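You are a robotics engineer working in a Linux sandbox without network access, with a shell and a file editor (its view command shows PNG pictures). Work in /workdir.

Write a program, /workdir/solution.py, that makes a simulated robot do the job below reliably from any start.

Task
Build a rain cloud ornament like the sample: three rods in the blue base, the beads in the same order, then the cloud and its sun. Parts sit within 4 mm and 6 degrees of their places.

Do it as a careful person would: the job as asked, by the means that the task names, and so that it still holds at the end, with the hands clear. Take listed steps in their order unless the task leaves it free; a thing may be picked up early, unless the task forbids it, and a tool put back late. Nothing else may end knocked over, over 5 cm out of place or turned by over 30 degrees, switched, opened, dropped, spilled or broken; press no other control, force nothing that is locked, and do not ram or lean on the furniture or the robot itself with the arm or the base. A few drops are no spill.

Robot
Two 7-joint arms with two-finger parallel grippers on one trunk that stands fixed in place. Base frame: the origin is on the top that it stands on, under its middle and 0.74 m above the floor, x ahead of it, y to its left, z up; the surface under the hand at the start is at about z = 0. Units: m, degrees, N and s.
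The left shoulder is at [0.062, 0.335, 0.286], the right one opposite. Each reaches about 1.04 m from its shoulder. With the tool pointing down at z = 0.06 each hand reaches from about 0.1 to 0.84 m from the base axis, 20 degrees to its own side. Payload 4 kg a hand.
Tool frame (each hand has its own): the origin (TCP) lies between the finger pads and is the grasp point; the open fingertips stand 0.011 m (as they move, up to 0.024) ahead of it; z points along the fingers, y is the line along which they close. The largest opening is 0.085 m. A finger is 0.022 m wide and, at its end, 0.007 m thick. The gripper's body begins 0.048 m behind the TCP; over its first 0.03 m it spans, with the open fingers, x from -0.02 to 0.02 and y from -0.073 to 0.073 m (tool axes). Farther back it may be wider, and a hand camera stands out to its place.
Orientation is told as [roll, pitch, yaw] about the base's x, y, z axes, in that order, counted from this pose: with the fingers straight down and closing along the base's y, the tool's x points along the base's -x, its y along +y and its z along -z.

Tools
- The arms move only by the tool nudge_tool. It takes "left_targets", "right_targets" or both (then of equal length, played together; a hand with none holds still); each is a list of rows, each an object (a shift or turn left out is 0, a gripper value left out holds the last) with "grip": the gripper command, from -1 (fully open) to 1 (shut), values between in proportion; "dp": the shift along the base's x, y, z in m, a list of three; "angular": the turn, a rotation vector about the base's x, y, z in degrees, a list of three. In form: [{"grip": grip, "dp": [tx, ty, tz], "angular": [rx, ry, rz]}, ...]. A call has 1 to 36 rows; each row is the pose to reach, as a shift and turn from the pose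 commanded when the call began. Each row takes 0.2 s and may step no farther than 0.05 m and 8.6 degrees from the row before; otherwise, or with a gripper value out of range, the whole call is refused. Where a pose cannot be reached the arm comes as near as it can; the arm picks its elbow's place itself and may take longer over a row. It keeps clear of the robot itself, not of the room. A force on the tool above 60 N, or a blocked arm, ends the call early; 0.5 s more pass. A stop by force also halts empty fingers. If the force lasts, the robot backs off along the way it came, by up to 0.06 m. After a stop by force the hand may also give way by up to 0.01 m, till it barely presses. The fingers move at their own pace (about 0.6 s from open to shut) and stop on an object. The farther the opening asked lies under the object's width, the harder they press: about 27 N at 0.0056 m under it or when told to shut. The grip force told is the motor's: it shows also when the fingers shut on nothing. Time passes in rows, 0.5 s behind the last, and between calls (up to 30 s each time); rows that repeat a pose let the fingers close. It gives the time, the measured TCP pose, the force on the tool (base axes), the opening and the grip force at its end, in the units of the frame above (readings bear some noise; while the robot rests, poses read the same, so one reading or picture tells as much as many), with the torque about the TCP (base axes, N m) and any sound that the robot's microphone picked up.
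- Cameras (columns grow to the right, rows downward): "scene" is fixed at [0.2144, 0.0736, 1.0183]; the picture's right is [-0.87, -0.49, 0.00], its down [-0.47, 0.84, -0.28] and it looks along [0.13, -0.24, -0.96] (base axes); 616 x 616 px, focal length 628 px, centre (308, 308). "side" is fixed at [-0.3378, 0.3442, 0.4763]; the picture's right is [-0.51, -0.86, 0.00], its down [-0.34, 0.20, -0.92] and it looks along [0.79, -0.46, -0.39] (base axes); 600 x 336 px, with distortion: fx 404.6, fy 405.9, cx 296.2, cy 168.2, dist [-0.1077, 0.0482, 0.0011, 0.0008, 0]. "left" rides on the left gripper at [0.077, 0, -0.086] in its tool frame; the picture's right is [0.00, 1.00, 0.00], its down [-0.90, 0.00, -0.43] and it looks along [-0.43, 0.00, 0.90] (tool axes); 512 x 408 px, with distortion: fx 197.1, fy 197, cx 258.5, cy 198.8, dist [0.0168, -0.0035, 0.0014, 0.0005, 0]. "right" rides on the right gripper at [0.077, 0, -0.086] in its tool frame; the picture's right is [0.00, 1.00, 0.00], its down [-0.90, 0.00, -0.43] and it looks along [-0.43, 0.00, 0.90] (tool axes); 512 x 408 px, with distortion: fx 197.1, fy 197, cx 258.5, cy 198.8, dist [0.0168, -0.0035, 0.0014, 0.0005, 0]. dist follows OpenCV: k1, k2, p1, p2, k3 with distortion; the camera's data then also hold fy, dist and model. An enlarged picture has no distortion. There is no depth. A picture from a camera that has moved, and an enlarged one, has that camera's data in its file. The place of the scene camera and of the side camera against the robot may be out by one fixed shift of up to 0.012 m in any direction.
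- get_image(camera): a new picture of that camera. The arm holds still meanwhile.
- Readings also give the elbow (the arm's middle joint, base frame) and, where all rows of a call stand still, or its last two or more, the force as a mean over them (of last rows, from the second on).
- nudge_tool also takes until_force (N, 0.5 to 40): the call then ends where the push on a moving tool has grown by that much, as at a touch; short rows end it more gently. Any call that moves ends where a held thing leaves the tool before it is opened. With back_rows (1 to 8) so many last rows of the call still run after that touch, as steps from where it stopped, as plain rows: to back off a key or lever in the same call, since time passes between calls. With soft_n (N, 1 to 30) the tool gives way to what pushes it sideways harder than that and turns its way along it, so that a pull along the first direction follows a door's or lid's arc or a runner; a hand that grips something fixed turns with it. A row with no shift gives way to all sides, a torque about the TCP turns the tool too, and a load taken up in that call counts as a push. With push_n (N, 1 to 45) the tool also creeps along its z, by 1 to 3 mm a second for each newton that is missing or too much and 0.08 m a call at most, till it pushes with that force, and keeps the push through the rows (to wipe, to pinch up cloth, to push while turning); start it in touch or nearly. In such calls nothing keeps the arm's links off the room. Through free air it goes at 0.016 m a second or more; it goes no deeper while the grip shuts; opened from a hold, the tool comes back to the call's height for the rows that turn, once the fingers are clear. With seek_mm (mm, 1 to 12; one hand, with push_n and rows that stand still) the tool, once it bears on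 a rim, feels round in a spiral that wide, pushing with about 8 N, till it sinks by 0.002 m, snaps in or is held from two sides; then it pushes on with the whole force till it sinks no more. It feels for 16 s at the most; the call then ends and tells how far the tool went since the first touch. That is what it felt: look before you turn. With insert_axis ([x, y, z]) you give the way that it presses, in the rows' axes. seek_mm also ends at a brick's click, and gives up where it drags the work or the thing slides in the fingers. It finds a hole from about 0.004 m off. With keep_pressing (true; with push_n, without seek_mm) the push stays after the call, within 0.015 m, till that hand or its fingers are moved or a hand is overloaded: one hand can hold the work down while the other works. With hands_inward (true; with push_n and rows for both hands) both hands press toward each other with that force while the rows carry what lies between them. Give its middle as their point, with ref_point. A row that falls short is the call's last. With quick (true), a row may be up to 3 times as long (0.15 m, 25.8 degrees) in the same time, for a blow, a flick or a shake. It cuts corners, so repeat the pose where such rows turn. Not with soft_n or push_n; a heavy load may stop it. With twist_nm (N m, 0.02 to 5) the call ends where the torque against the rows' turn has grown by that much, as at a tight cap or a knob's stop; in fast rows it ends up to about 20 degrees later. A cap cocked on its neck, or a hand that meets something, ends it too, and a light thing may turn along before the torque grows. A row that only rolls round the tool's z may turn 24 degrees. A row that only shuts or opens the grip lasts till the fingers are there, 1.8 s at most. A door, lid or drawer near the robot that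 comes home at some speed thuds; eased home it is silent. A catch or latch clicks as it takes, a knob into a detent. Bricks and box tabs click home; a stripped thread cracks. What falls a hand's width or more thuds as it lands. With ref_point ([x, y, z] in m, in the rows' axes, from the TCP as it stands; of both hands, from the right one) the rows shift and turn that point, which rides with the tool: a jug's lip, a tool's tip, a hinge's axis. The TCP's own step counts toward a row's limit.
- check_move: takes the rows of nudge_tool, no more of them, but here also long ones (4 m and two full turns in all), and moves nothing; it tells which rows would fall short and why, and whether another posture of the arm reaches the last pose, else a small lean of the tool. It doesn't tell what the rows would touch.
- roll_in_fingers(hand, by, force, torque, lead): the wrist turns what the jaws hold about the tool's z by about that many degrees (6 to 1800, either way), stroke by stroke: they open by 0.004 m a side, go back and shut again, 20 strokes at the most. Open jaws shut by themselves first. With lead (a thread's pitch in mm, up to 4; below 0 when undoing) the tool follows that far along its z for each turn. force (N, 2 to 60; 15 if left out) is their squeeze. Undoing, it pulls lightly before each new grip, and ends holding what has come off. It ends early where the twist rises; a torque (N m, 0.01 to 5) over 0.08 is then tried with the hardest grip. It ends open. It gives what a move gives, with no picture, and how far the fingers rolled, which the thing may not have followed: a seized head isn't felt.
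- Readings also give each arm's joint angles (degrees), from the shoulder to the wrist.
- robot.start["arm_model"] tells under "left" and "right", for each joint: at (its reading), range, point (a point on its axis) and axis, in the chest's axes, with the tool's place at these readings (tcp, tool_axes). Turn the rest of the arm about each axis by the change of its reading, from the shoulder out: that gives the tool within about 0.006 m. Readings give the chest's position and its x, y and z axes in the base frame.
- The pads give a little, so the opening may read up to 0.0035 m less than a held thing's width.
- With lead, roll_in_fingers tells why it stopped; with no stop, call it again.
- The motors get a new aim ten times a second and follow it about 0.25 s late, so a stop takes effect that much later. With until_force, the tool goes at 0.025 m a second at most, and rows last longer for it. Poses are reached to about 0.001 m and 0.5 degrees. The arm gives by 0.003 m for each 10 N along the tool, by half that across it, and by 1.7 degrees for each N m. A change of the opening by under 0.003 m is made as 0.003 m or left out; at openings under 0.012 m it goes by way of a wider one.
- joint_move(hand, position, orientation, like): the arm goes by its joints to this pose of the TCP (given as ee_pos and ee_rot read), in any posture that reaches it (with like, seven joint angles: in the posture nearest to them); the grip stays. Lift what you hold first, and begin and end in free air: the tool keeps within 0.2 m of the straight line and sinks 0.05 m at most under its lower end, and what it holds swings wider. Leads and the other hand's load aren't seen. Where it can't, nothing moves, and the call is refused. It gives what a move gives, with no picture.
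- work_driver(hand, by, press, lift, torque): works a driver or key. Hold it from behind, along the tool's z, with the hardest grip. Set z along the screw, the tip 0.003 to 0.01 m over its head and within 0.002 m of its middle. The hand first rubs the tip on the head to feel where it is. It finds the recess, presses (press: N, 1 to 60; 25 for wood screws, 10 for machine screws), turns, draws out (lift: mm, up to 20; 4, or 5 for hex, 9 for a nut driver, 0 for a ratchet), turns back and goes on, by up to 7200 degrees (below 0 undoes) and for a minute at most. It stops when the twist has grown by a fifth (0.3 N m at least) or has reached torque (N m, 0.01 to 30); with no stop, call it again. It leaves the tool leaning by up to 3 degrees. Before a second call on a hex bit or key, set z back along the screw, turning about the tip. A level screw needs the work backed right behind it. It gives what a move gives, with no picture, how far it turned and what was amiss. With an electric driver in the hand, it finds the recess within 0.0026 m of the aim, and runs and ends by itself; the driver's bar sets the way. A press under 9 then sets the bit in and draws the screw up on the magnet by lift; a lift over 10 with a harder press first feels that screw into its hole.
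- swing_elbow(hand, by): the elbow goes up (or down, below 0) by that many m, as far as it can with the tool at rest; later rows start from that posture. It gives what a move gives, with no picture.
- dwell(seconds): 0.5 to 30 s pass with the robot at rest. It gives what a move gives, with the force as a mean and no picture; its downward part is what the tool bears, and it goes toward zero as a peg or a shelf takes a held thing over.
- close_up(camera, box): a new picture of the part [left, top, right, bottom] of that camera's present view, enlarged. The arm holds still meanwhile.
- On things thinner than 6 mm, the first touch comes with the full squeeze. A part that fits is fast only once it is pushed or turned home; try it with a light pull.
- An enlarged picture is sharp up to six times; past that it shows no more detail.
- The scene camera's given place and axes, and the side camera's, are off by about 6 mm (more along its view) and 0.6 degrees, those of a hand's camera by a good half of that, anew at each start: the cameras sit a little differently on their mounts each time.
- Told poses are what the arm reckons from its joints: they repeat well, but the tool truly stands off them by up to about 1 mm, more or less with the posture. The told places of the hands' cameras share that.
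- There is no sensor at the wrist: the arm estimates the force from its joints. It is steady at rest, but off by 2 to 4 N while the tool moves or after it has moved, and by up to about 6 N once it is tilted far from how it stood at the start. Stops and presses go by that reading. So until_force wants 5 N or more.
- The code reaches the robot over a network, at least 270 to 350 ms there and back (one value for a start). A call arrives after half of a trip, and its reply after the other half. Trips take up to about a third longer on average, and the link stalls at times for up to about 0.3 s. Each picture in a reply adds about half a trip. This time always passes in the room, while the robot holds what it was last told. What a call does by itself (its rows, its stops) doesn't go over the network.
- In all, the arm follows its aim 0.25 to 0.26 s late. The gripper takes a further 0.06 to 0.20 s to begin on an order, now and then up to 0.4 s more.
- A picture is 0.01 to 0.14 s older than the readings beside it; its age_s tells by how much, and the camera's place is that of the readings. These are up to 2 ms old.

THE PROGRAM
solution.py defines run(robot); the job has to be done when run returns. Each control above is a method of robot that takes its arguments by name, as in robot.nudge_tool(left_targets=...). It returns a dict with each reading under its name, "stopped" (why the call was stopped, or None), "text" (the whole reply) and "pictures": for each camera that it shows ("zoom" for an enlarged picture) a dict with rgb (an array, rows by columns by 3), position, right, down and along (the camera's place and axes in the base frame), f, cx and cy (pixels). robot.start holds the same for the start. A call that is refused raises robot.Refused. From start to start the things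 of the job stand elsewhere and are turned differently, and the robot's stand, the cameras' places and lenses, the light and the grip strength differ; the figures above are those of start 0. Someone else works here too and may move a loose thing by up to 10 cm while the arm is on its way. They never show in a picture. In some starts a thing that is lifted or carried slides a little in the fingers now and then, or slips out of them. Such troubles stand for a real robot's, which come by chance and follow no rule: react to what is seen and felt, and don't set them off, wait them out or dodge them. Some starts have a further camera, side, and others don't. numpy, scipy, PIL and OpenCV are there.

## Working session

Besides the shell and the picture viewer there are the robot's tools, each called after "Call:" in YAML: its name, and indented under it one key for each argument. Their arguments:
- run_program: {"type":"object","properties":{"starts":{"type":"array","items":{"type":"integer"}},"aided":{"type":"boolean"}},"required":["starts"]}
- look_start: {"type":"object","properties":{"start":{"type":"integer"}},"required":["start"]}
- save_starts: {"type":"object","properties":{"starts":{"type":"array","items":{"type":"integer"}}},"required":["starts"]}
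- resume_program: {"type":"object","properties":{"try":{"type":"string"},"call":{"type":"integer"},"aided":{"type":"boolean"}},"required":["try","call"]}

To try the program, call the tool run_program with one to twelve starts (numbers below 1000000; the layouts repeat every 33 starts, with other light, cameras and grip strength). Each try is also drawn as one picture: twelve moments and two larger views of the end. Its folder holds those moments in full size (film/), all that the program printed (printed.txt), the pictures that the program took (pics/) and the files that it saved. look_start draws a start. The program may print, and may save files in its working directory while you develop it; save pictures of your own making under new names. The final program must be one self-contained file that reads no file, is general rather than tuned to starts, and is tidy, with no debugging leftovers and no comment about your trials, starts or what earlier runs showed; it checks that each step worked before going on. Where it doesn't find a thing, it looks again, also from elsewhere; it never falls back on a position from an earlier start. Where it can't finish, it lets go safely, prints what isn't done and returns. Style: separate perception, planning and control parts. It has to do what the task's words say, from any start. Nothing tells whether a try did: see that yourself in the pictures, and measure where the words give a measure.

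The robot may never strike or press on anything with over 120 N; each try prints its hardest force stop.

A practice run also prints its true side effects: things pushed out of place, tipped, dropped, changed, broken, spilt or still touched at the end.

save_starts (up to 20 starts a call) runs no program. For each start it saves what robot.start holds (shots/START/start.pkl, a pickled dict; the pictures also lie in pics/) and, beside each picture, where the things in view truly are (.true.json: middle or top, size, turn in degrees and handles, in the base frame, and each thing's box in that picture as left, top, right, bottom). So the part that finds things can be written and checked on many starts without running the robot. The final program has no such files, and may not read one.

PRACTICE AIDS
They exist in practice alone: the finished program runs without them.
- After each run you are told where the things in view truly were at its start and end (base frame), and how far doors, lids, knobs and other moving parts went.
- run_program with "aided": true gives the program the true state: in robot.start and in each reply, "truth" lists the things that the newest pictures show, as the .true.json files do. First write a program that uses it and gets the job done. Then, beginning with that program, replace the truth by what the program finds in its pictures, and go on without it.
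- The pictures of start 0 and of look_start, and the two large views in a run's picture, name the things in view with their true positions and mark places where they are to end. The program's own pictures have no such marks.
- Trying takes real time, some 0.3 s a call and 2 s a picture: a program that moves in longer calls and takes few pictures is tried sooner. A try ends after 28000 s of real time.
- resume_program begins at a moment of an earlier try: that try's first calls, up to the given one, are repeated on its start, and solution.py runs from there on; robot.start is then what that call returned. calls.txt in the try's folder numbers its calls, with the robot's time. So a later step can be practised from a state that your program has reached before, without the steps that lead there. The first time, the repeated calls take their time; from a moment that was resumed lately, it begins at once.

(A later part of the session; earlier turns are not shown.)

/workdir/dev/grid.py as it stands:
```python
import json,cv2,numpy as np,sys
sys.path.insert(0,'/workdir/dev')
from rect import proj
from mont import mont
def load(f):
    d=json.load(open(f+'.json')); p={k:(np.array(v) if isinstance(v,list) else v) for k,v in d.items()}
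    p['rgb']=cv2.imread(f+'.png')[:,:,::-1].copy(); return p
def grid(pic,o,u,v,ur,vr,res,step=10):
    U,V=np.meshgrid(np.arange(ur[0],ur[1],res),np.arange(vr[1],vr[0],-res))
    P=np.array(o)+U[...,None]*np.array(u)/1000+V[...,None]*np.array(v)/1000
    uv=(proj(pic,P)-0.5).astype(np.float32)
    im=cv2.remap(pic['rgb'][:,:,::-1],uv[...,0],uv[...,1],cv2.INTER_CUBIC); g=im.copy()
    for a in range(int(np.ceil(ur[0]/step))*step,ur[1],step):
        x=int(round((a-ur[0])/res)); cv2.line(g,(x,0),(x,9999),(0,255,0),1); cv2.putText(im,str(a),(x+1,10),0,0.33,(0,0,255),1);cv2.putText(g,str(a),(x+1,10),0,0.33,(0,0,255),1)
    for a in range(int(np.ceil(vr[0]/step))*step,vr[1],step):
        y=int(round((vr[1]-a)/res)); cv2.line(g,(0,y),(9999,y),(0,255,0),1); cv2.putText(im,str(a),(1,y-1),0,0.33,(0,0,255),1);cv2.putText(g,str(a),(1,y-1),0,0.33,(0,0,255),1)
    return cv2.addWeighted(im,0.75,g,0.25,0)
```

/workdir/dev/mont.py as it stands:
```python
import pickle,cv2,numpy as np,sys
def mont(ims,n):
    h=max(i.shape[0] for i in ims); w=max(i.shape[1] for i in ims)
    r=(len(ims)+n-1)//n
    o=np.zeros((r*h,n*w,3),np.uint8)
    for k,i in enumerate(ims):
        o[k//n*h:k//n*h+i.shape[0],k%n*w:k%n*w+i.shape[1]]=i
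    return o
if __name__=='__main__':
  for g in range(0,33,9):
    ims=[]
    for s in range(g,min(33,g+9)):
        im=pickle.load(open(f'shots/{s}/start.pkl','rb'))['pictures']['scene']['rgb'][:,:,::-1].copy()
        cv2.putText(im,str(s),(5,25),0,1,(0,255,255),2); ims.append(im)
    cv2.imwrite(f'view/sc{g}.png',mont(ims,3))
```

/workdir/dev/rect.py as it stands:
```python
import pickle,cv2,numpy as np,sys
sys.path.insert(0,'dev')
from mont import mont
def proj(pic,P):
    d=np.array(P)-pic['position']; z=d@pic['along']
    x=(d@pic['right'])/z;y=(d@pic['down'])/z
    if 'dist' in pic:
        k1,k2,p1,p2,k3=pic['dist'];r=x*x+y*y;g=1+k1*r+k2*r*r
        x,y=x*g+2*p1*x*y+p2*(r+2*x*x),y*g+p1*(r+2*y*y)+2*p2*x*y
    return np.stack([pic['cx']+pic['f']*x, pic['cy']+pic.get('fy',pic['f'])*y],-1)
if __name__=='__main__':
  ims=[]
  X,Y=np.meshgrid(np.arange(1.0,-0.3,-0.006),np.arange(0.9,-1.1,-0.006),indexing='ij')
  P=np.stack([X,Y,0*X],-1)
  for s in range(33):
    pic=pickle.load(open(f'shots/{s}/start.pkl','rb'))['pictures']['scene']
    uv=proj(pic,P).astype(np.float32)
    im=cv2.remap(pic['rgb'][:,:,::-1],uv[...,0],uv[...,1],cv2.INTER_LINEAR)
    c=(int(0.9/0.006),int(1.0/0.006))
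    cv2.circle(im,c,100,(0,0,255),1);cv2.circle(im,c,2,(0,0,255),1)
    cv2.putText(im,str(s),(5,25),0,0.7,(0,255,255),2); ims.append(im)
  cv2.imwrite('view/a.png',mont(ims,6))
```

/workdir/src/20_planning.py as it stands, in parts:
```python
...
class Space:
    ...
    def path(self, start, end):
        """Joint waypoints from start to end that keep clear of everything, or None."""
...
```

Call:
run_program:
  starts: [0,8,9,19,25,27]
  aided: true

```text
start 0: the program ran to its end; ended at 114 s after 60 calls; force stops 0; side effects: none; picture: runs/006_start0/film.png
truly, at the start (base frame, m): ornament base middle [0.492, -0.104, 0.015], turned 179.0 degrees; raindrop bead middle [0.311, 0.224, 0.014], turned -46.0 degrees; raindrop bead middle [0.472, 0.114, 0.014], turned -140.0 degrees; raindrop bead middle [0.331, -0.09, 0.014], turned -35.0 degrees; raindrop bead middle [0.334, -0.139, 0.014], turned -23.0 degrees; raindrop bead middle [0.337, -0.034, 0.014], turned -111.0 degrees; raindrop bead middle [0.472, -0.021, 0.014], turned 106.0 degrees; raindrop bead middle [0.245, 0.197, 0.014], turned 158.0 degrees; raindrop bead middle [0.189, -0.23, 0.014], turned 30.0 degrees; raindrop bead middle [0.441, 0.066, 0.014], turned 120.0 degrees; brass rod middle [0.396, -0.335, 0.076], turned -108.0 degrees; brass rod middle [0.382, -0.378, 0.076], turned -108.0 degrees; brass rod middle [0.368, -0.421, 0.076], turned -108.0 degrees; plywood cloud middle [0.343, -0.24, 0.029], turned -5.0 degrees; plywood sun middle [0.319, -0.426, 0.039], turned -108.0 degrees; sample ornament middle [0.537, -0.408, 0.121], turned -82.0 degrees
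truly, at the end (base frame, m): ornament base middle [0.492, -0.104, 0.015], turned 179.0 degrees; raindrop bead middle [0.311, 0.224, 0.014], turned -46.0 degrees; raindrop bead middle [0.472, 0.114, 0.014], turned -140.0 degrees; raindrop bead middle [0.331, -0.09, 0.014], turned -35.0 degrees; raindrop bead middle [0.334, -0.139, 0.014], turned -23.0 degrees; raindrop bead middle [0.337, -0.034, 0.014], turned -111.0 degrees; raindrop bead middle [0.472, -0.021, 0.014], turned 106.0 degrees; raindrop bead middle [0.245, 0.197, 0.014], turned 158.0 degrees; raindrop bead middle [0.189, -0.23, 0.014], turned 30.0 degrees; raindrop bead middle [0.441, 0.066, 0.014], turned 120.0 degrees; brass rod middle [0.396, -0.335, 0.076], turned -108.0 degrees; brass rod middle [0.382, -0.378, 0.076], turned -108.0 degrees; brass rod middle [0.368, -0.421, 0.076], turned -108.0 degrees; plywood cloud middle [0.343, -0.24, 0.029], turned -5.0 degrees; plywood sun middle [0.319, -0.426, 0.039], turned -108.0 degrees; rod holder middle [0.331, -0.372, 0.02], turned -108.0 degrees
]
left 2 [ 46.  48.  -0.  66.  -0.  66. -46.] [ 55.6  48.5  19.2  66.7 -15.4  67.3 -36.6] True None 0.0 2.87 [-0.3 -0.3 -0.1]
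   reset [ 46.6  47.8   0.4  66.4  -0.2  65.9 -46.1]
left 2 [  46.   52.   -0.   58.   -0.   70. -136.] [  55.4   52.5   21.4   58.7  -17.8   71.5 -126.2] True None 0.0 3.0 [ 0.1 -0.  -0. ]
   reset [  46.9   51.7    1.3   58.1   -1.    70.  -135.6]
left 2 [  59.   56.   -0.   60.   21.   71. -112.] [  59.8   55.6    2.1   59.6   18.8   70.7 -110.4] True None 0.0 1.99 [ 0.3  0.2 -0. ]
left 2 [ 35.  53.  -0.  62. -21.  70. -71.] [ 26.6  55.  -18.1  61.3  -5.4  67.8 -80.4] True None 0.0 2.43 [-0.6  0.1 -0.7]
   reset [ 34.5  53.6   0.   61.4 -21.   70.3 -71.3]
left 2 [45. 39. -0. 64. -0. 77.  0.] [ 39.1  39.9 -12.1  63.8   8.   76.9  -5.3] True None 0.0 3.17 [0.  0.1 0.2]
left 2 [45. 41. -0. 81.  0. 58.  0.] [ 38.5  41.5 -11.6  80.7   9.   58.7  -7. ] True None 0.0 1.33 [-0.2 -0.1  0.5]
left 2 [ 45. -20.   0. 100.   0. 100.   0.] [ 28.  -20.4  -8.8  99.9  -3.1 100.    8.1] True None 0.01 3.12 [-0.5 -0.  -0.6]
right 2 [  29.   36.    0.   90.   -0.   54. -137.] [  17.8   38.1  -18.6   89.1   14.    55.4 -148.1] True None 0.01 4.35 [ 0.4  0.3 -0.1]
   reset [  30.1   36.2    1.6   90.    -1.1   53.9 -135.5]
right 2 [ 29.  33.   0.  96.  -0.  51. -47.] [ 14.8  35.4 -22.5  95.5  16.5  52.3 -61.1] True None 0.0 3.09 [-0.1  0.2  0. ]
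   reset [ 29.3  33.1   0.   96.    0.2  50.8 -46.6]
right 2 [26. 33.  0. 96.  0. 51. 47.] [ 10.4  35.7 -23.8  95.3  17.4  52.7  31.8] True None 0.0 3.03 [ 0.1 -0.7  0. ]
   reset [26.1 33.1  0.6 96.1 -0.5 50.8 47.2]
right 2 [ 26.  36.   0.  90.   0.  54. 137.] [ 11.   38.9 -24.5  89.4  18.6  55.7 121.5] True None 0.0 3.08 [ 0.2 -0.   0.1]
   reset [ 24.1  36.3  -2.9  90.1   2.2  53.6 134.8]
right 2 [ 10.  41.   0.  91. -23.  56. 122.] [  8.9  41.6  -1.9  90.9 -21.7  55.6 120.7] True None 0.0 2.08 [ 0.5 -0.4 -0.2]
right 2 [41. 39.  0. 92. 24. 55. 62.] [53.7 40.  21.2 93.1  7.6 52.3 76. ] True None 0.0 2.14 [-0.2 -0.5  0.5]
   reset [40.  39.2 -1.2 92.5 24.9 55.7 61.3]
right 2 [28. 23.  0. 92.  0. 65.  0.] [35.3 22.8 11.3 92.6 -5.  65.1  4.7] True None 0.0 2.95 [ 0.4 -0.1  0.5]
right 2 [ 28.  27.   0. 107.   0.  46.   0.] [ 35.5  27.4  11.2 107.4  -7.4  46.    7.3] True None 0.0 1.37 [-0.1  0.2 -0.3]
right 2 [-45. -20.   0. 100.   0. 100.   0.] [  3.4 -25.2  23.5 100.9  10.  101.9 -24.8] True None 0.01 3.27 [-1.2 -0.  -0.4]
   reset [-4.490e+01 -2.000e+01  3.000e-01  1.001e+02  1.000e-01  1.000e+02
  4.000e-01]

start 8: the program ran to its end; ended at 124 s after 60 calls; force stops 0; side effects: none; picture: runs/006_start8/film.png
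truly, at the start (base frame, m): ornament base middle [0.312, -0.082, 0.015], turned -93.0 degrees; raindrop bead middle [0.219, -0.058, 0.014], turned 58.0 degrees; raindrop bead middle [0.415, -0.011, 0.014], turned 84.0 degrees; raindrop bead middle [0.42, 0.102, 0.014], turned -4.0 degrees; raindrop bead middle [0.346, 0.142, 0.014], turned -103.0 degrees; raindrop bead middle [0.227, -0.172, 0.014], turned -42.0 degrees; raindrop bead middle [0.402, 0.177, 0.014], turned 164.0 degrees; raindrop bead middle [0.307, 0.277, 0.014], turned -99.0 degrees; raindrop bead middle [0.254, 0.163, 0.026], turned 76.0 degrees; raindrop bead middle [0.199, -0.111, 0.014], turned -39.0 degrees; brass rod middle [0.345, -0.288, 0.076], turned -86.0 degrees; brass rod middle [0.348, -0.333, 0.076], turned -86.0 degrees; brass rod middle [0.352, -0.378, 0.076], turned -86.0 degrees; plywood cloud middle [0.465, -0.122, 0.029], turned 34.0 degrees; plywood sun middle [0.308, -0.401, 0.039], turned -86.0 degrees; sample ornament middle [0.551, -0.355, 0.121], turned -70.0 degrees
truly, at the end (base frame, m): ornament base middle [0.312, -0.082, 0.015], turned -93.0 degrees; raindrop bead middle [0.219, -0.058, 0.014], turned 58.0 degrees; raindrop bead middle [0.415, -0.011, 0.014], turned 84.0 degrees; raindrop bead middle [0.42, 0.102, 0.014], turned -4.0 degrees; raindrop bead middle [0.346, 0.142, 0.014], turned -103.0 degrees; raindrop bead middle [0.227, -0.172, 0.014], turned -42.0 degrees; raindrop bead middle [0.402, 0.177, 0.014], turned 164.0 degrees; raindrop bead middle [0.307, 0.277, 0.014], turned -99.0 degrees; raindrop bead middle [0.254, 0.163, 0.026], turned 76.0 degrees; raindrop bead middle [0.199, -0.111, 0.014], turned -39.0 degrees; brass rod middle [0.345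, -0.288, 0.076], turned -86.0 degrees; brass rod middle [0.348, -0.333, 0.076], turned -86.0 degrees; brass rod middle [0.352, -0.378, 0.076], turned -86.0 degrees; plywood cloud middle [0.465, -0.122, 0.029], turned 34.0 degrees; plywood sun middle [0.308, -0.401, 0.039], turned -86.0 degrees; bead board middle [0.254, 0.14, 0.01], turned -77.0 degrees
97.8 -15.6  51.7 -32.5] True None 0.0 3.21 [0.3 0.2 0.2]
   reset [ 59.9  32.8  -0.1  96.8  -0.1  50.7 -46.6]
left 2 [  60.   36.   -0.   91.   -0.   53. -137.] [  74.8   36.9   23.7   91.7  -17.1   55.  -121.9] True None 0.0 2.86 [ 0.3 -0.2 -0.6]
   reset [  60.8   35.7    1.3   91.1   -0.9   53.3 -135.6]
left 2 [  76.   41.   -0.   92.   23.   56. -122.] [  76.6   41.     1.3   91.9   22.4   55.4 -121. ] True None 0.0 2.11 [ 0.4  0.2 -0.3]
left 2 [ 45.  39.  -0.  93. -24.  55. -62.] [ 31.   41.4 -23.1  92.7  -6.   51.9 -76.8] True None 0.01 2.62 [-0.6 -0.4 -0.4]
   reset [ 44.9  38.9  -0.3  93.2 -23.5  55.3 -61.7]
left 2 [59. 22. -0. 93.  0. 64.  0.] [ 47.5  23.  -15.5  93.3   6.7  64.3  -6.1] True None 0.0 3.5 [-0.2 -0.2  0.3]
   reset [57.6 22.4 -1.4 93.3  0.8 64.5 -0.7]
left 2 [ 59.  27.  -0. 108.   0.  45.   0.] [ 56.9  27.   -2.1 107.9   1.4  45.2  -1.3] True None 0.0 1.4 [-0.3 -0.2  0. ]
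left 2 [ 45. -20.   0. 100.   0. 100.   0.] [ 49.3 -20.4   2.4 100.3   0.9  99.8  -1.9] True None 0.01 2.92 [-1.1  0.3 -0.3]
right 2 [  47.   22.    0.  116.   -0.   41. -137.] [  21.9   26.6  -33.6  115.3   21.2   44.1 -158.5] True None 0.01 4.52 [-0.6  0.2 -0.2]
   reset [  46.2   22.5   -0.3  116.     0.    41.7 -136.9]
right 2 [ 47.  19.   0. 121.  -0.  39. -47.] [ 28.9  21.4 -22.8 120.5  12.6  40.3 -60.4] True None 0.0 3.08 [-0.3  0.1  0.2]
   reset [ 46.1  19.7  -1.1 120.8   0.9  39.7 -48.4]
right 2 [ 42.  19.   0. 121.   0.  39.  47.] [ 22.9  21.7 -24.4 120.3  13.4  40.8  33.7] True None 0.0 3.11 [-0.1 -0.3  0.4]
   reset [ 40.4  19.7  -1.9 121.    0.9  39.6  46.7]
right 2 [ 42.  22.   0. 116.   0.  41. 137.] [ 23.5  24.6 -24.9 115.6  15.2  42.6 121.9] True None 0.0 3.14 [-0.1  0.3  0.4]
   reset [ 40.4  22.3  -2.4 116.4   1.5  41.2 135.8]
right 2 [ 21.  30.   0. 116. -26.  45. 134.] [ 20.5  30.   -1.2 116.2 -25.3  44.8 132.8] True None 0.0 2.13 [-0.4  0.1 -0.5]
right 2 [ 62.  27.   0. 118.  28.  45.  51.] [ 79.7  28.1  23.5 118.6  13.2  41.   65.9] True None 0.0 2.31 [-0.1  0.1 -0.1]
   reset [ 63.3  27.    1.2 118.2  27.2  44.2  51.3]
right 2 [ 45.   6.   0. 115.  -0.  58.   0.] [ 55.5   5.9  12.4 115.8  -1.5  58.3   2. ] True None 0.0 2.96 [-0.1 -0.2  0. ]
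right 2 [ 45.  14.   0. 131.   0.  36.   0.] [ 55.9  13.7  13.8 130.9  -5.5  36.    6.4] True None 0.0 1.38 [-0.5 -0.1 -0.1]
right 2 [-45. -20.   0. 100.   0. 100.   0.] [ 15.4 -27.3  27.9 100.7  12.6 103.5 -32.3] True None 0.01 3.92 [ 0.6  0.3 -0.2]
   reset [-44.3 -20.2   0.6 100.    0.2 100.    0. ]

start 9: the program ran to its end; ended at 114 s after 55 calls; force stops 0; side effects: none; picture: runs/006_start9/film.png
truly, at the start (base frame, m): ornament base middle [0.385, -0.062, 0.015], turned -176.0 degrees; raindrop bead middle [0.43, 0.136, 0.014], turned 75.0 degrees; raindrop bead middle [0.291, 0.138, 0.026], turned -71.0 degrees; raindrop bead middle [0.245, 0.194, 0.014], turned -174.0 degrees; raindrop bead middle [0.434, 0.084, 0.01], turned -80.0 degrees; raindrop bead middle [0.257, -0.109, 0.014], turned 89.0 degrees; raindrop bead middle [0.38, 0.208, 0.014], turned -164.0 degrees; raindrop bead middle [0.465, -0.185, 0.014], turned 78.0 degrees; raindrop bead middle [0.299, -0.205, 0.014], turned -46.0 degrees; raindrop bead middle [0.403, -0.159, 0.014], turned -19.0 degrees; brass rod middle [0.4, -0.315, 0.076], turned -89.0 degrees; brass rod middle [0.401, -0.36, 0.076], turned -89.0 degrees; brass rod middle [0.402, -0.405, 0.076], turned -89.0 degrees; plywood cloud middle [0.234, -0.229, 0.029], turned 105.0 degrees; plywood sun middle [0.358, -0.426, 0.039], turned -89.0 degrees; bead board middle [0.324, 0.082, 0.01], turned -89.0 degrees
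truly, at the end (base frame, m): ornament base middle [0.385, -0.062, 0.015], turned -176.0 degrees; raindrop bead middle [0.43, 0.136, 0.014], turned 75.0 degrees; raindrop bead middle [0.291, 0.138, 0.026], turned -71.0 degrees; raindrop bead middle [0.245, 0.194, 0.014], turned -174.0 degrees; raindrop bead middle [0.434, 0.084, 0.01], turned -80.0 degrees; raindrop bead middle [0.257, -0.109, 0.014], turned 89.0 degrees; raindrop bead middle [0.38, 0.208, 0.014], turned -164.0 degrees; raindrop bead middle [0.465, -0.185, 0.014], turned 78.0 degrees; raindrop bead middle [0.299, -0.205, 0.014], turned -46.0 degrees; raindrop bead middle [0.403, -0.159, 0.014], turned -19.0 degrees; brass rod middle [0.4, -0.315, 0.076], turned -89.0 degrees; brass rod middle [0.401, -0.36, 0.076], turned -89.0 degrees; brass rod middle [0.402, -0.405, 0.076], turned -89.0 degrees; plywood cloud middle [0.234, -0.229, 0.029], turned 105.0 degrees; plywood sun middle [0.358, -0.426, 0.039], turned -89.0 degrees
2 134.9]
left 2 [49. 35. -0. 92.  0. 53. 47.] [ 61.9  36.3  21.1  91.9 -15.2  54.7  59.7] True None 0.01 2.77 [ 0.3 -0.3  0.4]
   reset [49.5 35.5  1.4 91.3 -0.9 53.3 47.5]
left 2 [ 52.  35.  -0.  92.  -0.  53. -47.] [ 67.4  36.7  25.   92.5 -18.2  54.8 -31. ] True None 0.01 3.13 [ 0.2  0.3 -0.4]
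   reset [ 52.   35.5   0.3  91.5   0.   53.1 -46.5]
left 2 [  52.   39.   -0.   85.   -0.   56. -137.] [  65.8   39.9   23.9   85.7  -17.8   58.4 -122.2] True None 0.01 2.82 [ 0.2  0.1 -0.3]
   reset [  52.6   38.6    1.5   85.2   -1.1   56.4 -135.5]
left 2 [  67.   44.   -0.   86.   23.   58. -120.] [  67.6   43.6    1.5   86.1   21.3   58.1 -118.7] True None 0.0 2.19 [ 0.   0.9 -0.1]
skip 90 -20
left 2 [50. 25. -0. 88.  0. 66.  0.] [ 29.   29.4 -33.2  87.4  16.8  68.2 -14.5] True None 0.01 2.86 [-0.4  0.3  0.1]
   reset [49.4 25.6 -1.3 88.1  0.7 66.4 -0.5]
left 2 [ 50.  30.  -0. 103.   0.  48.   0.] [ 49.   29.7  -1.8 102.8   1.3  47.6  -1.2] True None 0.0 1.38 [-0.1 -0.1 -0.2]
left 2 [ 45. -20.   0. 100.   0. 100.   0.] [ 45.1 -20.1   0.3 100.    0.  100.    0.5] True None 0.01 3.04 [-0.6 -0.   0.3]
right 3 [  41.   29.    0.  104.   -0.   47. -137.] [  24.6   31.8  -24.3  102.9   16.8   49.  -152.4] True None 0.02 4.47 [-0.2 -0.1 -0.2]
   reset [  42.2   29.2    1.6  103.6   -1.2   47.4 -135.5]
right 2 [ 42.  26.   0. 109.  -0.  45. -47.] [ 24.7  28.6 -23.1 108.4  15.   46.2 -61. ] True None 0.01 3.17 [-0.5 -0.3 -0.1]
   reset [ 4.100e+01  2.640e+01 -2.000e-01  1.088e+02 -1.000e-01  4.500e+01
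 -4.660e+01]
right 2 [ 38.  26.   0. 109.   0.  45.  47.] [ 19.7  28.8 -24.4 108.4  15.7  46.2  32.3] True None 0.01 2.71 [-0.2  0.1 -0.3]
   reset [ 36.7  26.3  -0.6 109.    0.   44.7  47.3]
right 2 [ 38.  29.   0. 104.   0.  47. 137.] [ 20.5  31.7 -24.5 103.1  16.7  48.6 121.7] True None 0.0 3.03 [ 0.3  0.  -0.2]
   reset [ 39.1  29.1   2.2 103.8  -1.2  47.1 138.1]
skip 90 20
right 2 [ 55.  33.   0. 106.  26.  50.  57.] [ 72.7  34.6  26.7 106.3   6.6  46.   75. ] True None 0.0 2.06 [0.5 0.1 0.2]
   reset [ 53.5  33.   -1.5 105.6  26.6  50.2  56. ]
right 2 [ 40.  15.   0. 104.  -0.  61.  -0.] [ 47.7  14.6  10.4 104.8  -2.9  60.9   3.4] True None 0.0 3.15 [-0.  -0.2  0.5]
right 2 [ 40.  21.   0. 119.  -0.  40.  -0.] [ 47.9  20.6  10.9 119.6  -5.8  40.4   6.4] True None 0.0 1.44 [-0.3 -0.5 -0.2]
right 2 [-45. -20.   0. 100.   0. 100.   0.] [  9.1 -25.7  25.6 100.7  11.2 102.5 -28.2] True None 0.01 3.82 [ 1.3  0.3 -0.2]
   reset [-44.5 -20.2   0.4 100.2   0.3  99.8   0. ]

start 19: the program ran to its end; ended at 113 s after 60 calls; force stops 0; side effects: none; picture: runs/006_start19/film.png
truly, at the start (base frame, m): ornament base middle [0.359, -0.12, 0.015], turned -92.0 degrees; raindrop bead middle [0.393, 0.2, 0.014], turned -87.0 degrees; raindrop bead middle [0.43, 0.059, 0.014], turned 100.0 degrees; raindrop bead middle [0.183, -0.029, 0.01], turned 93.0 degrees; raindrop bead middle [0.195, 0.182, 0.014], turned -117.0 degrees; raindrop bead middle [0.24, -0.168, 0.014], turned 134.0 degrees; raindrop bead middle [0.455, 0.108, 0.014], turned 62.0 degrees; raindrop bead middle [0.276, -0.08, 0.014], turned -25.0 degrees; raindrop bead middle [0.289, 0.236, 0.014], turned 57.0 degrees; raindrop bead middle [0.456, -0.026, 0.014], turned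 9.0 degrees; brass rod middle [0.334, -0.379, 0.076], turned -122.0 degrees; brass rod middle [0.31, -0.417, 0.076], turned -122.0 degrees; brass rod middle [0.286, -0.455, 0.076], turned -122.0 degrees; plywood cloud middle [0.506, -0.131, 0.029], turned -154.0 degrees; plywood sun middle [0.238, -0.448, 0.039], turned -122.0 degrees; sample ornament middle [0.628, -0.298, 0.121], turned -111.0 degrees
truly, at the end (base frame, m): ornament base middle [0.359, -0.12, 0.015], turned -92.0 degrees; raindrop bead middle [0.393, 0.2, 0.014], turned -87.0 degrees; raindrop bead middle [0.43, 0.059, 0.014], turned 100.0 degrees; raindrop bead middle [0.183, -0.029, 0.01], turned 93.0 degrees; raindrop bead middle [0.195, 0.182, 0.014], turned -117.0 degrees; raindrop bead middle [0.24, -0.168, 0.014], turned 134.0 degrees; raindrop bead middle [0.455, 0.108, 0.014], turned 62.0 degrees; raindrop bead middle [0.276, -0.08, 0.014], turned -25.0 degrees; raindrop bead middle [0.289, 0.236, 0.014], turned 57.0 degrees; raindrop bead middle [0.456, -0.026, 0.014], turned 9.0 degrees; brass rod middle [0.334, -0.379, 0.076], turned -122.0 degrees; brass rod middle [0.31, -0.417, 0.076], turned -122.0 degrees; brass rod middle [0.286, -0.455, 0.076], turned -122.0 degrees; plywood cloud middle [0.506, -0.131, 0.029], turned -154.0 degrees; plywood sun middle [0.238, -0.448, 0.039], turned -122.0 degrees; rod holder middle [0.263, -0.399, 0.02], turned -122.0 degrees
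  40.1  24.1  85.4 -18.   58.3 -32.1] True None 0.01 2.78 [-0.3  0.1 -0.2]
   reset [ 57.8  38.8  -0.2  84.9   0.4  56.2 -46.7]
left 2 [  58.   42.   -0.   78.   -0.   60. -136.] [  70.3   43.2   22.9   78.6  -17.6   61.6 -123.3] True None 0.0 2.75 [ 0.1 -0.3  0.2]
   reset [  58.3   42.2    1.1   77.8   -0.8   60.2 -135.9]
left 2 [  72.   47.   -0.   79.   22.   62. -118.] [  72.6   46.7    1.1   79.3   21.2   61.1 -116.5] True None 0.0 1.97 [ 0.1 -0.1 -0.3]
left 2 [ 44.  45.  -0.  81. -23.  61. -66.] [ 33.3  46.9 -20.6  79.8  -5.5  58.5 -78.5] True None 0.0 1.74 [-0.6 -1.1 -0.1]
   reset [ 44.2  44.8  -0.3  80.5 -22.1  61.1 -66.1]
left 2 [56. 29. -0. 82.  0. 69.  0.] [ 47.1  30.4 -14.9  81.2   8.   69.4  -6.2] True None 0.0 3.28 [-0.2  0.3  0.4]
left 2 [56. 33. -0. 97.  0. 50.  0.] [ 47.1  33.8 -13.9  96.3   9.8  51.2  -8.5] True None 0.0 1.36 [-0.5  0.3  0.3]
left 2 [ 45. -20.   0. 100.   0. 100.   0.] [ 32.9 -20.1  -6.4  99.8  -2.1 100.1   6. ] True None 0.01 3.04 [-0.2 -0.1 -0.1]
right 2 [  37.   24.    0.  114.   -0.   42. -137.] [  18.2   26.3  -25.7  113.1   16.1   44.3 -153.3] True None 0.01 4.31 [ 0.1  0.1 -0.4]
   reset [  37.6   23.6    0.9  114.1   -0.7   42.6 -136.2]
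right 2 [ 37.  21.   0. 119.  -0.  40. -47.] [ 20.8  22.3 -21.4 118.8  12.5  40.8 -60.2] True None 0.0 3.07 [-0.4 -0.   0. ]
   reset [ 3.720e+01  2.060e+01  1.000e-01  1.191e+02  0.000e+00  4.030e+01
 -4.720e+01]
right 2 [ 33.  21.   0. 119.   0.  40.  47.] [ 15.2  22.8 -22.9 118.4  13.6  41.4  33.3] True None 0.0 2.99 [-0.2 -0.2 -0.3]
   reset [ 31.8  20.7  -1.1 119.    0.7  40.3  46.8]
right 2 [ 33.  24.   0. 114.   0.  42. 137.] [ 14.6  25.8 -24.5 113.4  15.3  43.8 122.1] True None 0.0 2.86 [-0.  -0.2  0.4]
   reset [ 31.8  23.5  -1.2 114.2   0.7  42.2 136.5]
right 2 [ 12.  31.   0. 114. -26.  46. 133.] [ 12.   31.   -0.3 114.  -25.6  46.2 132.1] True None 0.0 2.09 [ 0.7 -0.3  0.2]
right 2 [ 52.  28.   0. 116.  27.  46.  52.] [ 70.1  29.2  24.5 116.5  11.7  41.8  68.1] True None 0.0 2.1 [-0.1 -0.4  0.2]
   reset [ 53.3  28.    1.4 116.   26.6  45.3  52.7]
right 2 [ 35.   8.   0. 114.   0.  59.  -0.] [ 46.4   7.6  13.1 113.9  -2.   58.8   2.4] True None 0.0 3.31 [ 0.1 -0.3 -0.1]
right 2 [ 35.  15.   0. 129.  -0.  36.  -0.] [ 46.5  15.   14.  128.9  -5.9  36.9   6.7] True None 0.0 1.4 [-0.6 -0.4 -0.2]
right 2 [-45. -20.   0. 100.   0. 100.   0.] [ 10.7 -26.5  26.3 100.8  11.6 103.  -29.2] True None 0.01 3.26 [-1.4 -0.1 -0.2]
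   reset [-44.9 -20.    0.1 100.    0.2 100.    0.1]

start 25: the program ran to its end; ended at 111 s after 61 calls; force stops 0; side effects: none; picture: runs/006_start25/film.png
truly, at the start (base frame, m): ornament base middle [0.334, -0.117, 0.015], turned -61.0 degrees; raindrop bead middle [0.398, 0.259, 0.014], turned -103.0 degrees; raindrop bead middle [0.427, 0.188, 0.014], turned 114.0 degrees; raindrop bead middle [0.42, 0.006, 0.014], turned -179.0 degrees; raindrop bead middle [0.225, 0.28, 0.014], turned 113.0 degrees; raindrop bead middle [0.188, -0.087, 0.014], turned 161.0 degrees; raindrop bead middle [0.2, -0.155, 0.014], turned 33.0 degrees; raindrop bead middle [0.384, 0.179, 0.014], turned -90.0 degrees; raindrop bead middle [0.236, -0.103, 0.014], turned -172.0 degrees; raindrop bead middle [0.199, 0.219, 0.014], turned -27.0 degrees; brass rod middle [0.287, -0.324, 0.076], turned -105.0 degrees; brass rod middle [0.275, -0.368, 0.076], turned -105.0 degrees; brass rod middle [0.263, -0.411, 0.076], turned -105.0 degrees; plywood cloud middle [0.395, -0.325, 0.029], turned -48.0 degrees; plywood sun middle [0.214, -0.419, 0.039], turned -105.0 degrees; rod holder middle [0.224, -0.364, 0.02], turned -105.0 degrees
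truly, at the end (base frame, m): ornament base middle [0.334, -0.117, 0.015], turned -61.0 degrees; raindrop bead middle [0.398, 0.259, 0.014], turned -103.0 degrees; raindrop bead middle [0.427, 0.188, 0.014], turned 114.0 degrees; raindrop bead middle [0.42, 0.006, 0.014], turned -179.0 degrees; raindrop bead middle [0.225, 0.28, 0.014], turned 113.0 degrees; raindrop bead middle [0.188, -0.087, 0.014], turned 161.0 degrees; raindrop bead middle [0.2, -0.155, 0.014], turned 33.0 degrees; raindrop bead middle [0.384, 0.179, 0.014], turned -90.0 degrees; raindrop bead middle [0.236, -0.103, 0.014], turned -172.0 degrees; raindrop bead middle [0.199, 0.219, 0.014], turned -27.0 degrees; brass rod middle [0.287, -0.324, 0.076], turned -105.0 degrees; brass rod middle [0.275, -0.368, 0.076], turned -105.0 degrees; brass rod middle [0.263, -0.411, 0.076], turned -105.0 degrees; plywood cloud middle [0.395, -0.325, 0.029], turned -48.0 degrees; plywood sun middle [0.214, -0.419, 0.039], turned -105.0 degrees; rod holder middle [0.224, -0.364, 0.02], turned -105.0 degrees
one 0.0 2.81 [-0.4 -0.6  0. ]
   reset [ 59.9  37.1   0.1  88.1  -0.2  54.7 -46.4]
left 2 [  60.   40.   -0.   82.   -0.   58. -137.] [  73.3   41.3   23.4   82.7  -17.8   59.5 -122.5] True None 0.0 2.91 [-0.   0.2 -0.2]
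   reset [  60.5   40.4    1.3   81.5   -1.1   58.2 -135.4]
left 2 [  75.   45.   -0.   83.   22.   60. -119.] [  75.3   45.1    1.4   83.    21.3   59.4 -117.9] True None 0.0 1.96 [ 0.2  0.1 -0.3]
left 2 [ 46.  43.  -0.  84. -23.  59. -65.] [ 33.4  45.2 -22.1  84.1  -5.3  55.9 -78.3] True None 0.0 1.94 [-0.3 -0.2  0.2]
   reset [ 45.9  43.1  -0.5  84.2 -22.3  59.3 -64.9]
left 2 [58. 27. -0. 85. -0. 68. -0.] [ 48.6  28.4 -15.3  84.7   7.8  67.8  -6.4] True None 0.0 3.21 [ 0.4 -0.2  0.4]
   reset [57.2 27.4 -1.8 85.1  0.9 67.5 -0.7]
left 2 [ 58.  31.  -0. 100.  -0.  49.  -0.] [56.7 31.1 -2.3 99.9  1.6 48.9 -1.3] True None 0.0 1.37 [ 0.4 -0.1  0.4]
left 2 [ 45. -20.   0. 100.   0. 100.   0.] [ 49.1 -20.6   2.5 100.4   0.8  99.7  -1.5] True None 0.01 2.73 [-0.7  0.9 -0.5]
right 2 [  40.   22.    0.  117.   -0.   41. -137.] [  18.4   24.7  -28.7  116.7   17.3   42.6 -154.6] True None 0.01 4.31 [-0.8  0.6 -0.2]
   reset [  40.5   21.6    1.1  117.3   -1.    41.1 -135.7]
right 2 [ 40.  19.   0. 122.  -0.  39. -47.] [ 23.4  20.3 -21.  121.9  11.5  39.3 -59. ] True None 0.0 2.92 [ 0.  -0.4  0.1]
   reset [ 39.5  19.   -0.9 122.1   0.6  39.2 -47.9]
right 2 [ 35.  19.   0. 122.   0.  39.  47.] [ 16.9  20.8 -23.5 121.7  13.   39.7  33.9] True None 0.0 3.06 [-0.   0.4 -0.5]
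   reset [ 34.2  18.8  -1.4 122.4   0.8  38.7  46.7]
right 2 [ 36.  22.   0. 117.   0.  41. 137.] [ 17.   24.  -24.3 116.7  14.5  42.2 122.7] True None 0.0 2.93 [-0.   0.1 -0. ]
   reset [ 35.9  21.6   0.6 117.4  -0.3  40.9 137.7]
right 2 [ 14.  29.   0. 117. -26.  45. 134.] [ 15.3  29.5   1.7 117.3 -27.3  45.  135.3] True None 0.0 1.91 [ 0.8  0.1 -0.3]
right 2 [ 56.  27.   0. 119.  28.  44.  50.] [ 75.9  27.9  26.9 119.7  11.2  40.4  67.6] True None 0.0 2.17 [0.3 0.  0.5]
   reset [ 55.4  26.6  -0.6 119.   28.1  44.4  49.9]
right 2 [ 38.   5.   0. 116.   0.  58.  -0.] [ 47.2   5.3  10.7 116.5  -1.4  58.5   1.7] True None 0.0 3.06 [-0.2 -0.4  0.1]
right 2 [ 38.  13.   0. 132.  -0.  35.  -0.] [ 45.2  13.    9.3 131.5  -3.8  36.1   4.7] True None 0.0 1.54 [ 0.3 -0.2  0.7]
right 2 [-45. -20.   0. 100.   0. 100.   0.] [ 10.  -26.1  26.2 100.6  11.4 102.8 -28.6] True None 0.01 3.04 [ 0.1 -0.4 -0. ]
   reset [-4.520e+01 -1.980e+01  4.000e-01  9.980e+01 -1.000e-01  1.002e+02
  6.000e-01]

start 27: the program ran to its end; ended at 116 s after 60 calls; force stops 0; side effects: none; picture: runs/006_start27/film.png
truly, at the start (base frame, m): ornament base middle [0.368, -0.119, 0.015], turned -123.0 degrees; raindrop bead middle [0.439, 0.204, 0.014], turned -21.0 degrees; raindrop bead middle [0.283, 0.179, 0.014], turned 30.0 degrees; raindrop bead middle [0.23, -0.104, 0.014], turned 106.0 degrees; raindrop bead middle [0.343, 0.212, 0.014], turned -142.0 degrees; raindrop bead middle [0.398, 0.155, 0.026], turned -54.0 degrees; raindrop bead middle [0.264, -0.156, 0.014], turned -29.0 degrees; raindrop bead middle [0.45, 0.066, 0.014], turned -61.0 degrees; raindrop bead middle [0.469, 0.004, 0.014], turned -47.0 degrees; raindrop bead middle [0.222, 0.16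, 0.014], turned 29.0 degrees; brass rod middle [0.408, -0.354, 0.076], turned -90.0 degrees; brass rod middle [0.408, -0.399, 0.076], turned -90.0 degrees; brass rod middle [0.408, -0.444, 0.076], turned -90.0 degrees; plywood cloud middle [0.2, -0.298, 0.029], turned -137.0 degrees; plywood sun middle [0.363, -0.463, 0.039], turned -90.0 degrees; sample ornament middle [0.56, -0.182, 0.121], turned -116.0 degrees
truly, at the end (base frame, m): ornament base middle [0.368, -0.119, 0.015], turned -123.0 degrees; raindrop bead middle [0.439, 0.204, 0.014], turned -21.0 degrees; raindrop bead middle [0.283, 0.179, 0.014], turned 30.0 degrees; raindrop bead middle [0.23, -0.104, 0.014], turned 106.0 degrees; raindrop bead middle [0.343, 0.212, 0.014], turned -142.0 degrees; raindrop bead middle [0.398, 0.155, 0.026], turned -54.0 degrees; raindrop bead middle [0.264, -0.156, 0.014], turned -29.0 degrees; raindrop bead middle [0.45, 0.066, 0.014], turned -61.0 degrees; raindrop bead middle [0.469, 0.004, 0.014], turned -47.0 degrees; raindrop bead middle [0.222, 0.16, 0.014], turned 29.0 degrees; brass rod middle [0.408, -0.354, 0.076], turned -90.0 degrees; brass rod middle [0.408, -0.399, 0.076], turned -90.0 degrees; brass rod middle [0.408, -0.444, 0.076], turned -90.0 degrees; plywood cloud middle [0.2, -0.298, 0.029], turned -137.0 degrees; plywood sun middle [0.363, -0.463, 0.039], turned -90.0 degrees
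3  40.6  24.7  84.5 -18.7  58.9 -31.5] True None 0.01 3.12 [ 0.1 -0.1  0.1]
   reset [ 56.8  39.4   0.   83.7  -0.2  56.9 -46.1]
left 2 [  57.   43.   -0.   77.   -0.   60. -136.] [  69.6   43.8   23.4   77.6  -17.9   62.2 -123.3] True None 0.0 2.97 [0.6 0.5 0.4]
   reset [  57.7   42.8    1.5   76.6   -1.1   60.7 -135.4]
left 2 [  71.   47.   -0.   78.   22.   62. -117.] [  71.7   47.2    1.5   78.    20.5   61.9 -116. ] True None 0.0 2.18 [ 0.3 -0.1  0.6]
left 2 [ 44.  45.  -0.  80. -22.  61. -66.] [ 31.8  47.5 -21.6  79.   -4.9  58.8 -79.1] True None 0.01 2.48 [-0.5  0.1 -0.4]
   reset [ 43.5  45.2   0.1  79.7 -22.7  61.6 -65.8]
left 2 [56. 30. -0. 81.  0. 69. -0.] [ 47.   30.9 -14.1  80.3   7.9  69.8  -6.1] True None 0.0 3.16 [-0.5  0.   0.6]
left 2 [56. 33. -0. 96. -0. 51. -0.] [ 46.7  34.2 -13.3  95.6   9.5  51.4  -8.1] True None 0.0 1.39 [-0.6 -0.  -0.4]
left 2 [ 45. -20.   0. 100.   0. 100.   0.] [ 31.3 -20.1  -6.9  99.8  -2.6 100.    6.8] True None 0.01 3.44 [ 0.5 -0.5 -0.4]
right 2 [  37.   24.    0.  113.   -0.   43. -137.] [  18.3   26.9  -24.7  111.8   15.8   44.8 -152.7] True None 0.01 3.47 [-0.4  0.  -0.3]
   reset [  37.4   24.3    1.4  112.6   -0.8   43.3 -136.1]
right 2 [ 37.  21.   0. 118.  -0.  41. -47.] [ 20.7  23.2 -21.  117.1  12.7  41.8 -60.3] True None 0.0 2.92 [-0.2  0.6  0.3]
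   reset [ 35.6  21.7  -0.9 117.4   0.4  41.3 -47.6]
right 2 [ 32.  21.   0. 118.   0.  41.  47.] [ 13.3  23.9 -24.4 116.8  14.2  42.3  33.2] True None 0.0 2.84 [-0.1  0.3  0.3]
   reset [ 31.7  21.4  -0.4 117.9   0.3  40.6  47.2]
right 2 [ 32.  24.   0. 113.   0.  43. 137.] [ 14.5  26.7 -24.1 112.2  15.3  44.1 122.4] True None 0.0 2.98 [-0.1 -0.  -0.8]
   reset [ 31.2  24.3  -1.2 112.7   0.6  42.9 136.8]
right 2 [ 12.  31.   0. 113. -26.  47. 132.] [ 1.200e+01  3.140e+01 -1.000e-01  1.130e+02 -2.590e+01  4.640e+01
  1.321e+02] True None 0.0 2.05 [-0.3 -0.   0.3]
right 2 [ 51.  29.   0. 114.  27.  46.  53.] [ 67.9  29.6  23.2 115.2  12.   42.1  68.1] True None 0.0 2.95 [ 0.5 -0.1  0.2]
   reset [ 50.2  28.8  -1.4 114.4  27.9  46.5  51.9]
right 2 [ 34.   9.   0. 112.   0.  59.  -0.] [ 43.    8.4  10.2 112.8  -1.9  58.7   2.6] True None 0.0 3.16 [ 0.1 -0.1  0.2]
right 2 [ 34.  16.   0. 127.  -0.  37.  -0.] [ 41.3  15.5   8.7 127.8  -4.   36.8   4.9] True None 0.0 1.34 [-0.5 -0.1 -0. ]
right 2 [-45. -20.   0. 100.   0. 100.   0.] [  7.5 -25.9  25.1 100.8  10.9 102.4 -27.3] True None 0.01 3.0 [-0.7 -0.1  0.1]
   reset [-45.  -20.    0.1 100.    0.2 100.    0.3]
```

```bash
cd /workdir; ls -l --time-style=full-iso runs/006_*/log.pkl; python3 - <<'E'
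import sys;sys.path.insert(0,'dev')
from grid import *
import pickle
ims=[]
for s,k in ((0,0),(19,4)):
    L=pickle.load(open(f'runs/006_start{s}/log.pkl','rb'))['log']
    ims+=[e['pic']['rgb'][:,:,::-1] for e in L[k:k+4]]
ims+=[e['pic']['rgb'][:,:,::-1] for e in L[8:16:2]]
cv2.imwrite('view/a.png',mont(ims,4))
E
```

```text
-rw-r--r-- 1 agent agent 15130130 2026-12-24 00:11:04.029258330 +0000 runs/006_start0/log.pkl
-rw-r--r-- 1 agent agent 15130130 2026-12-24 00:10:48.889257862 +0000 runs/006_start19/log.pkl
-rw-r--r-- 1 agent agent 15130130 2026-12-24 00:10:43.741257703 +0000 runs/006_start25/log.pkl
-rw-r--r-- 1 agent agent 15130130 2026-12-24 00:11:14.597258657 +0000 runs/006_start27/log.pkl
-rw-r--r-- 1 agent agent 15130130 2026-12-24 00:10:50.357257907 +0000 runs/006_start8/log.pkl
-rw-r--r-- 1 agent agent 13869146 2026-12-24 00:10:41.333257628 +0000 runs/006_start9/log.pkl
```

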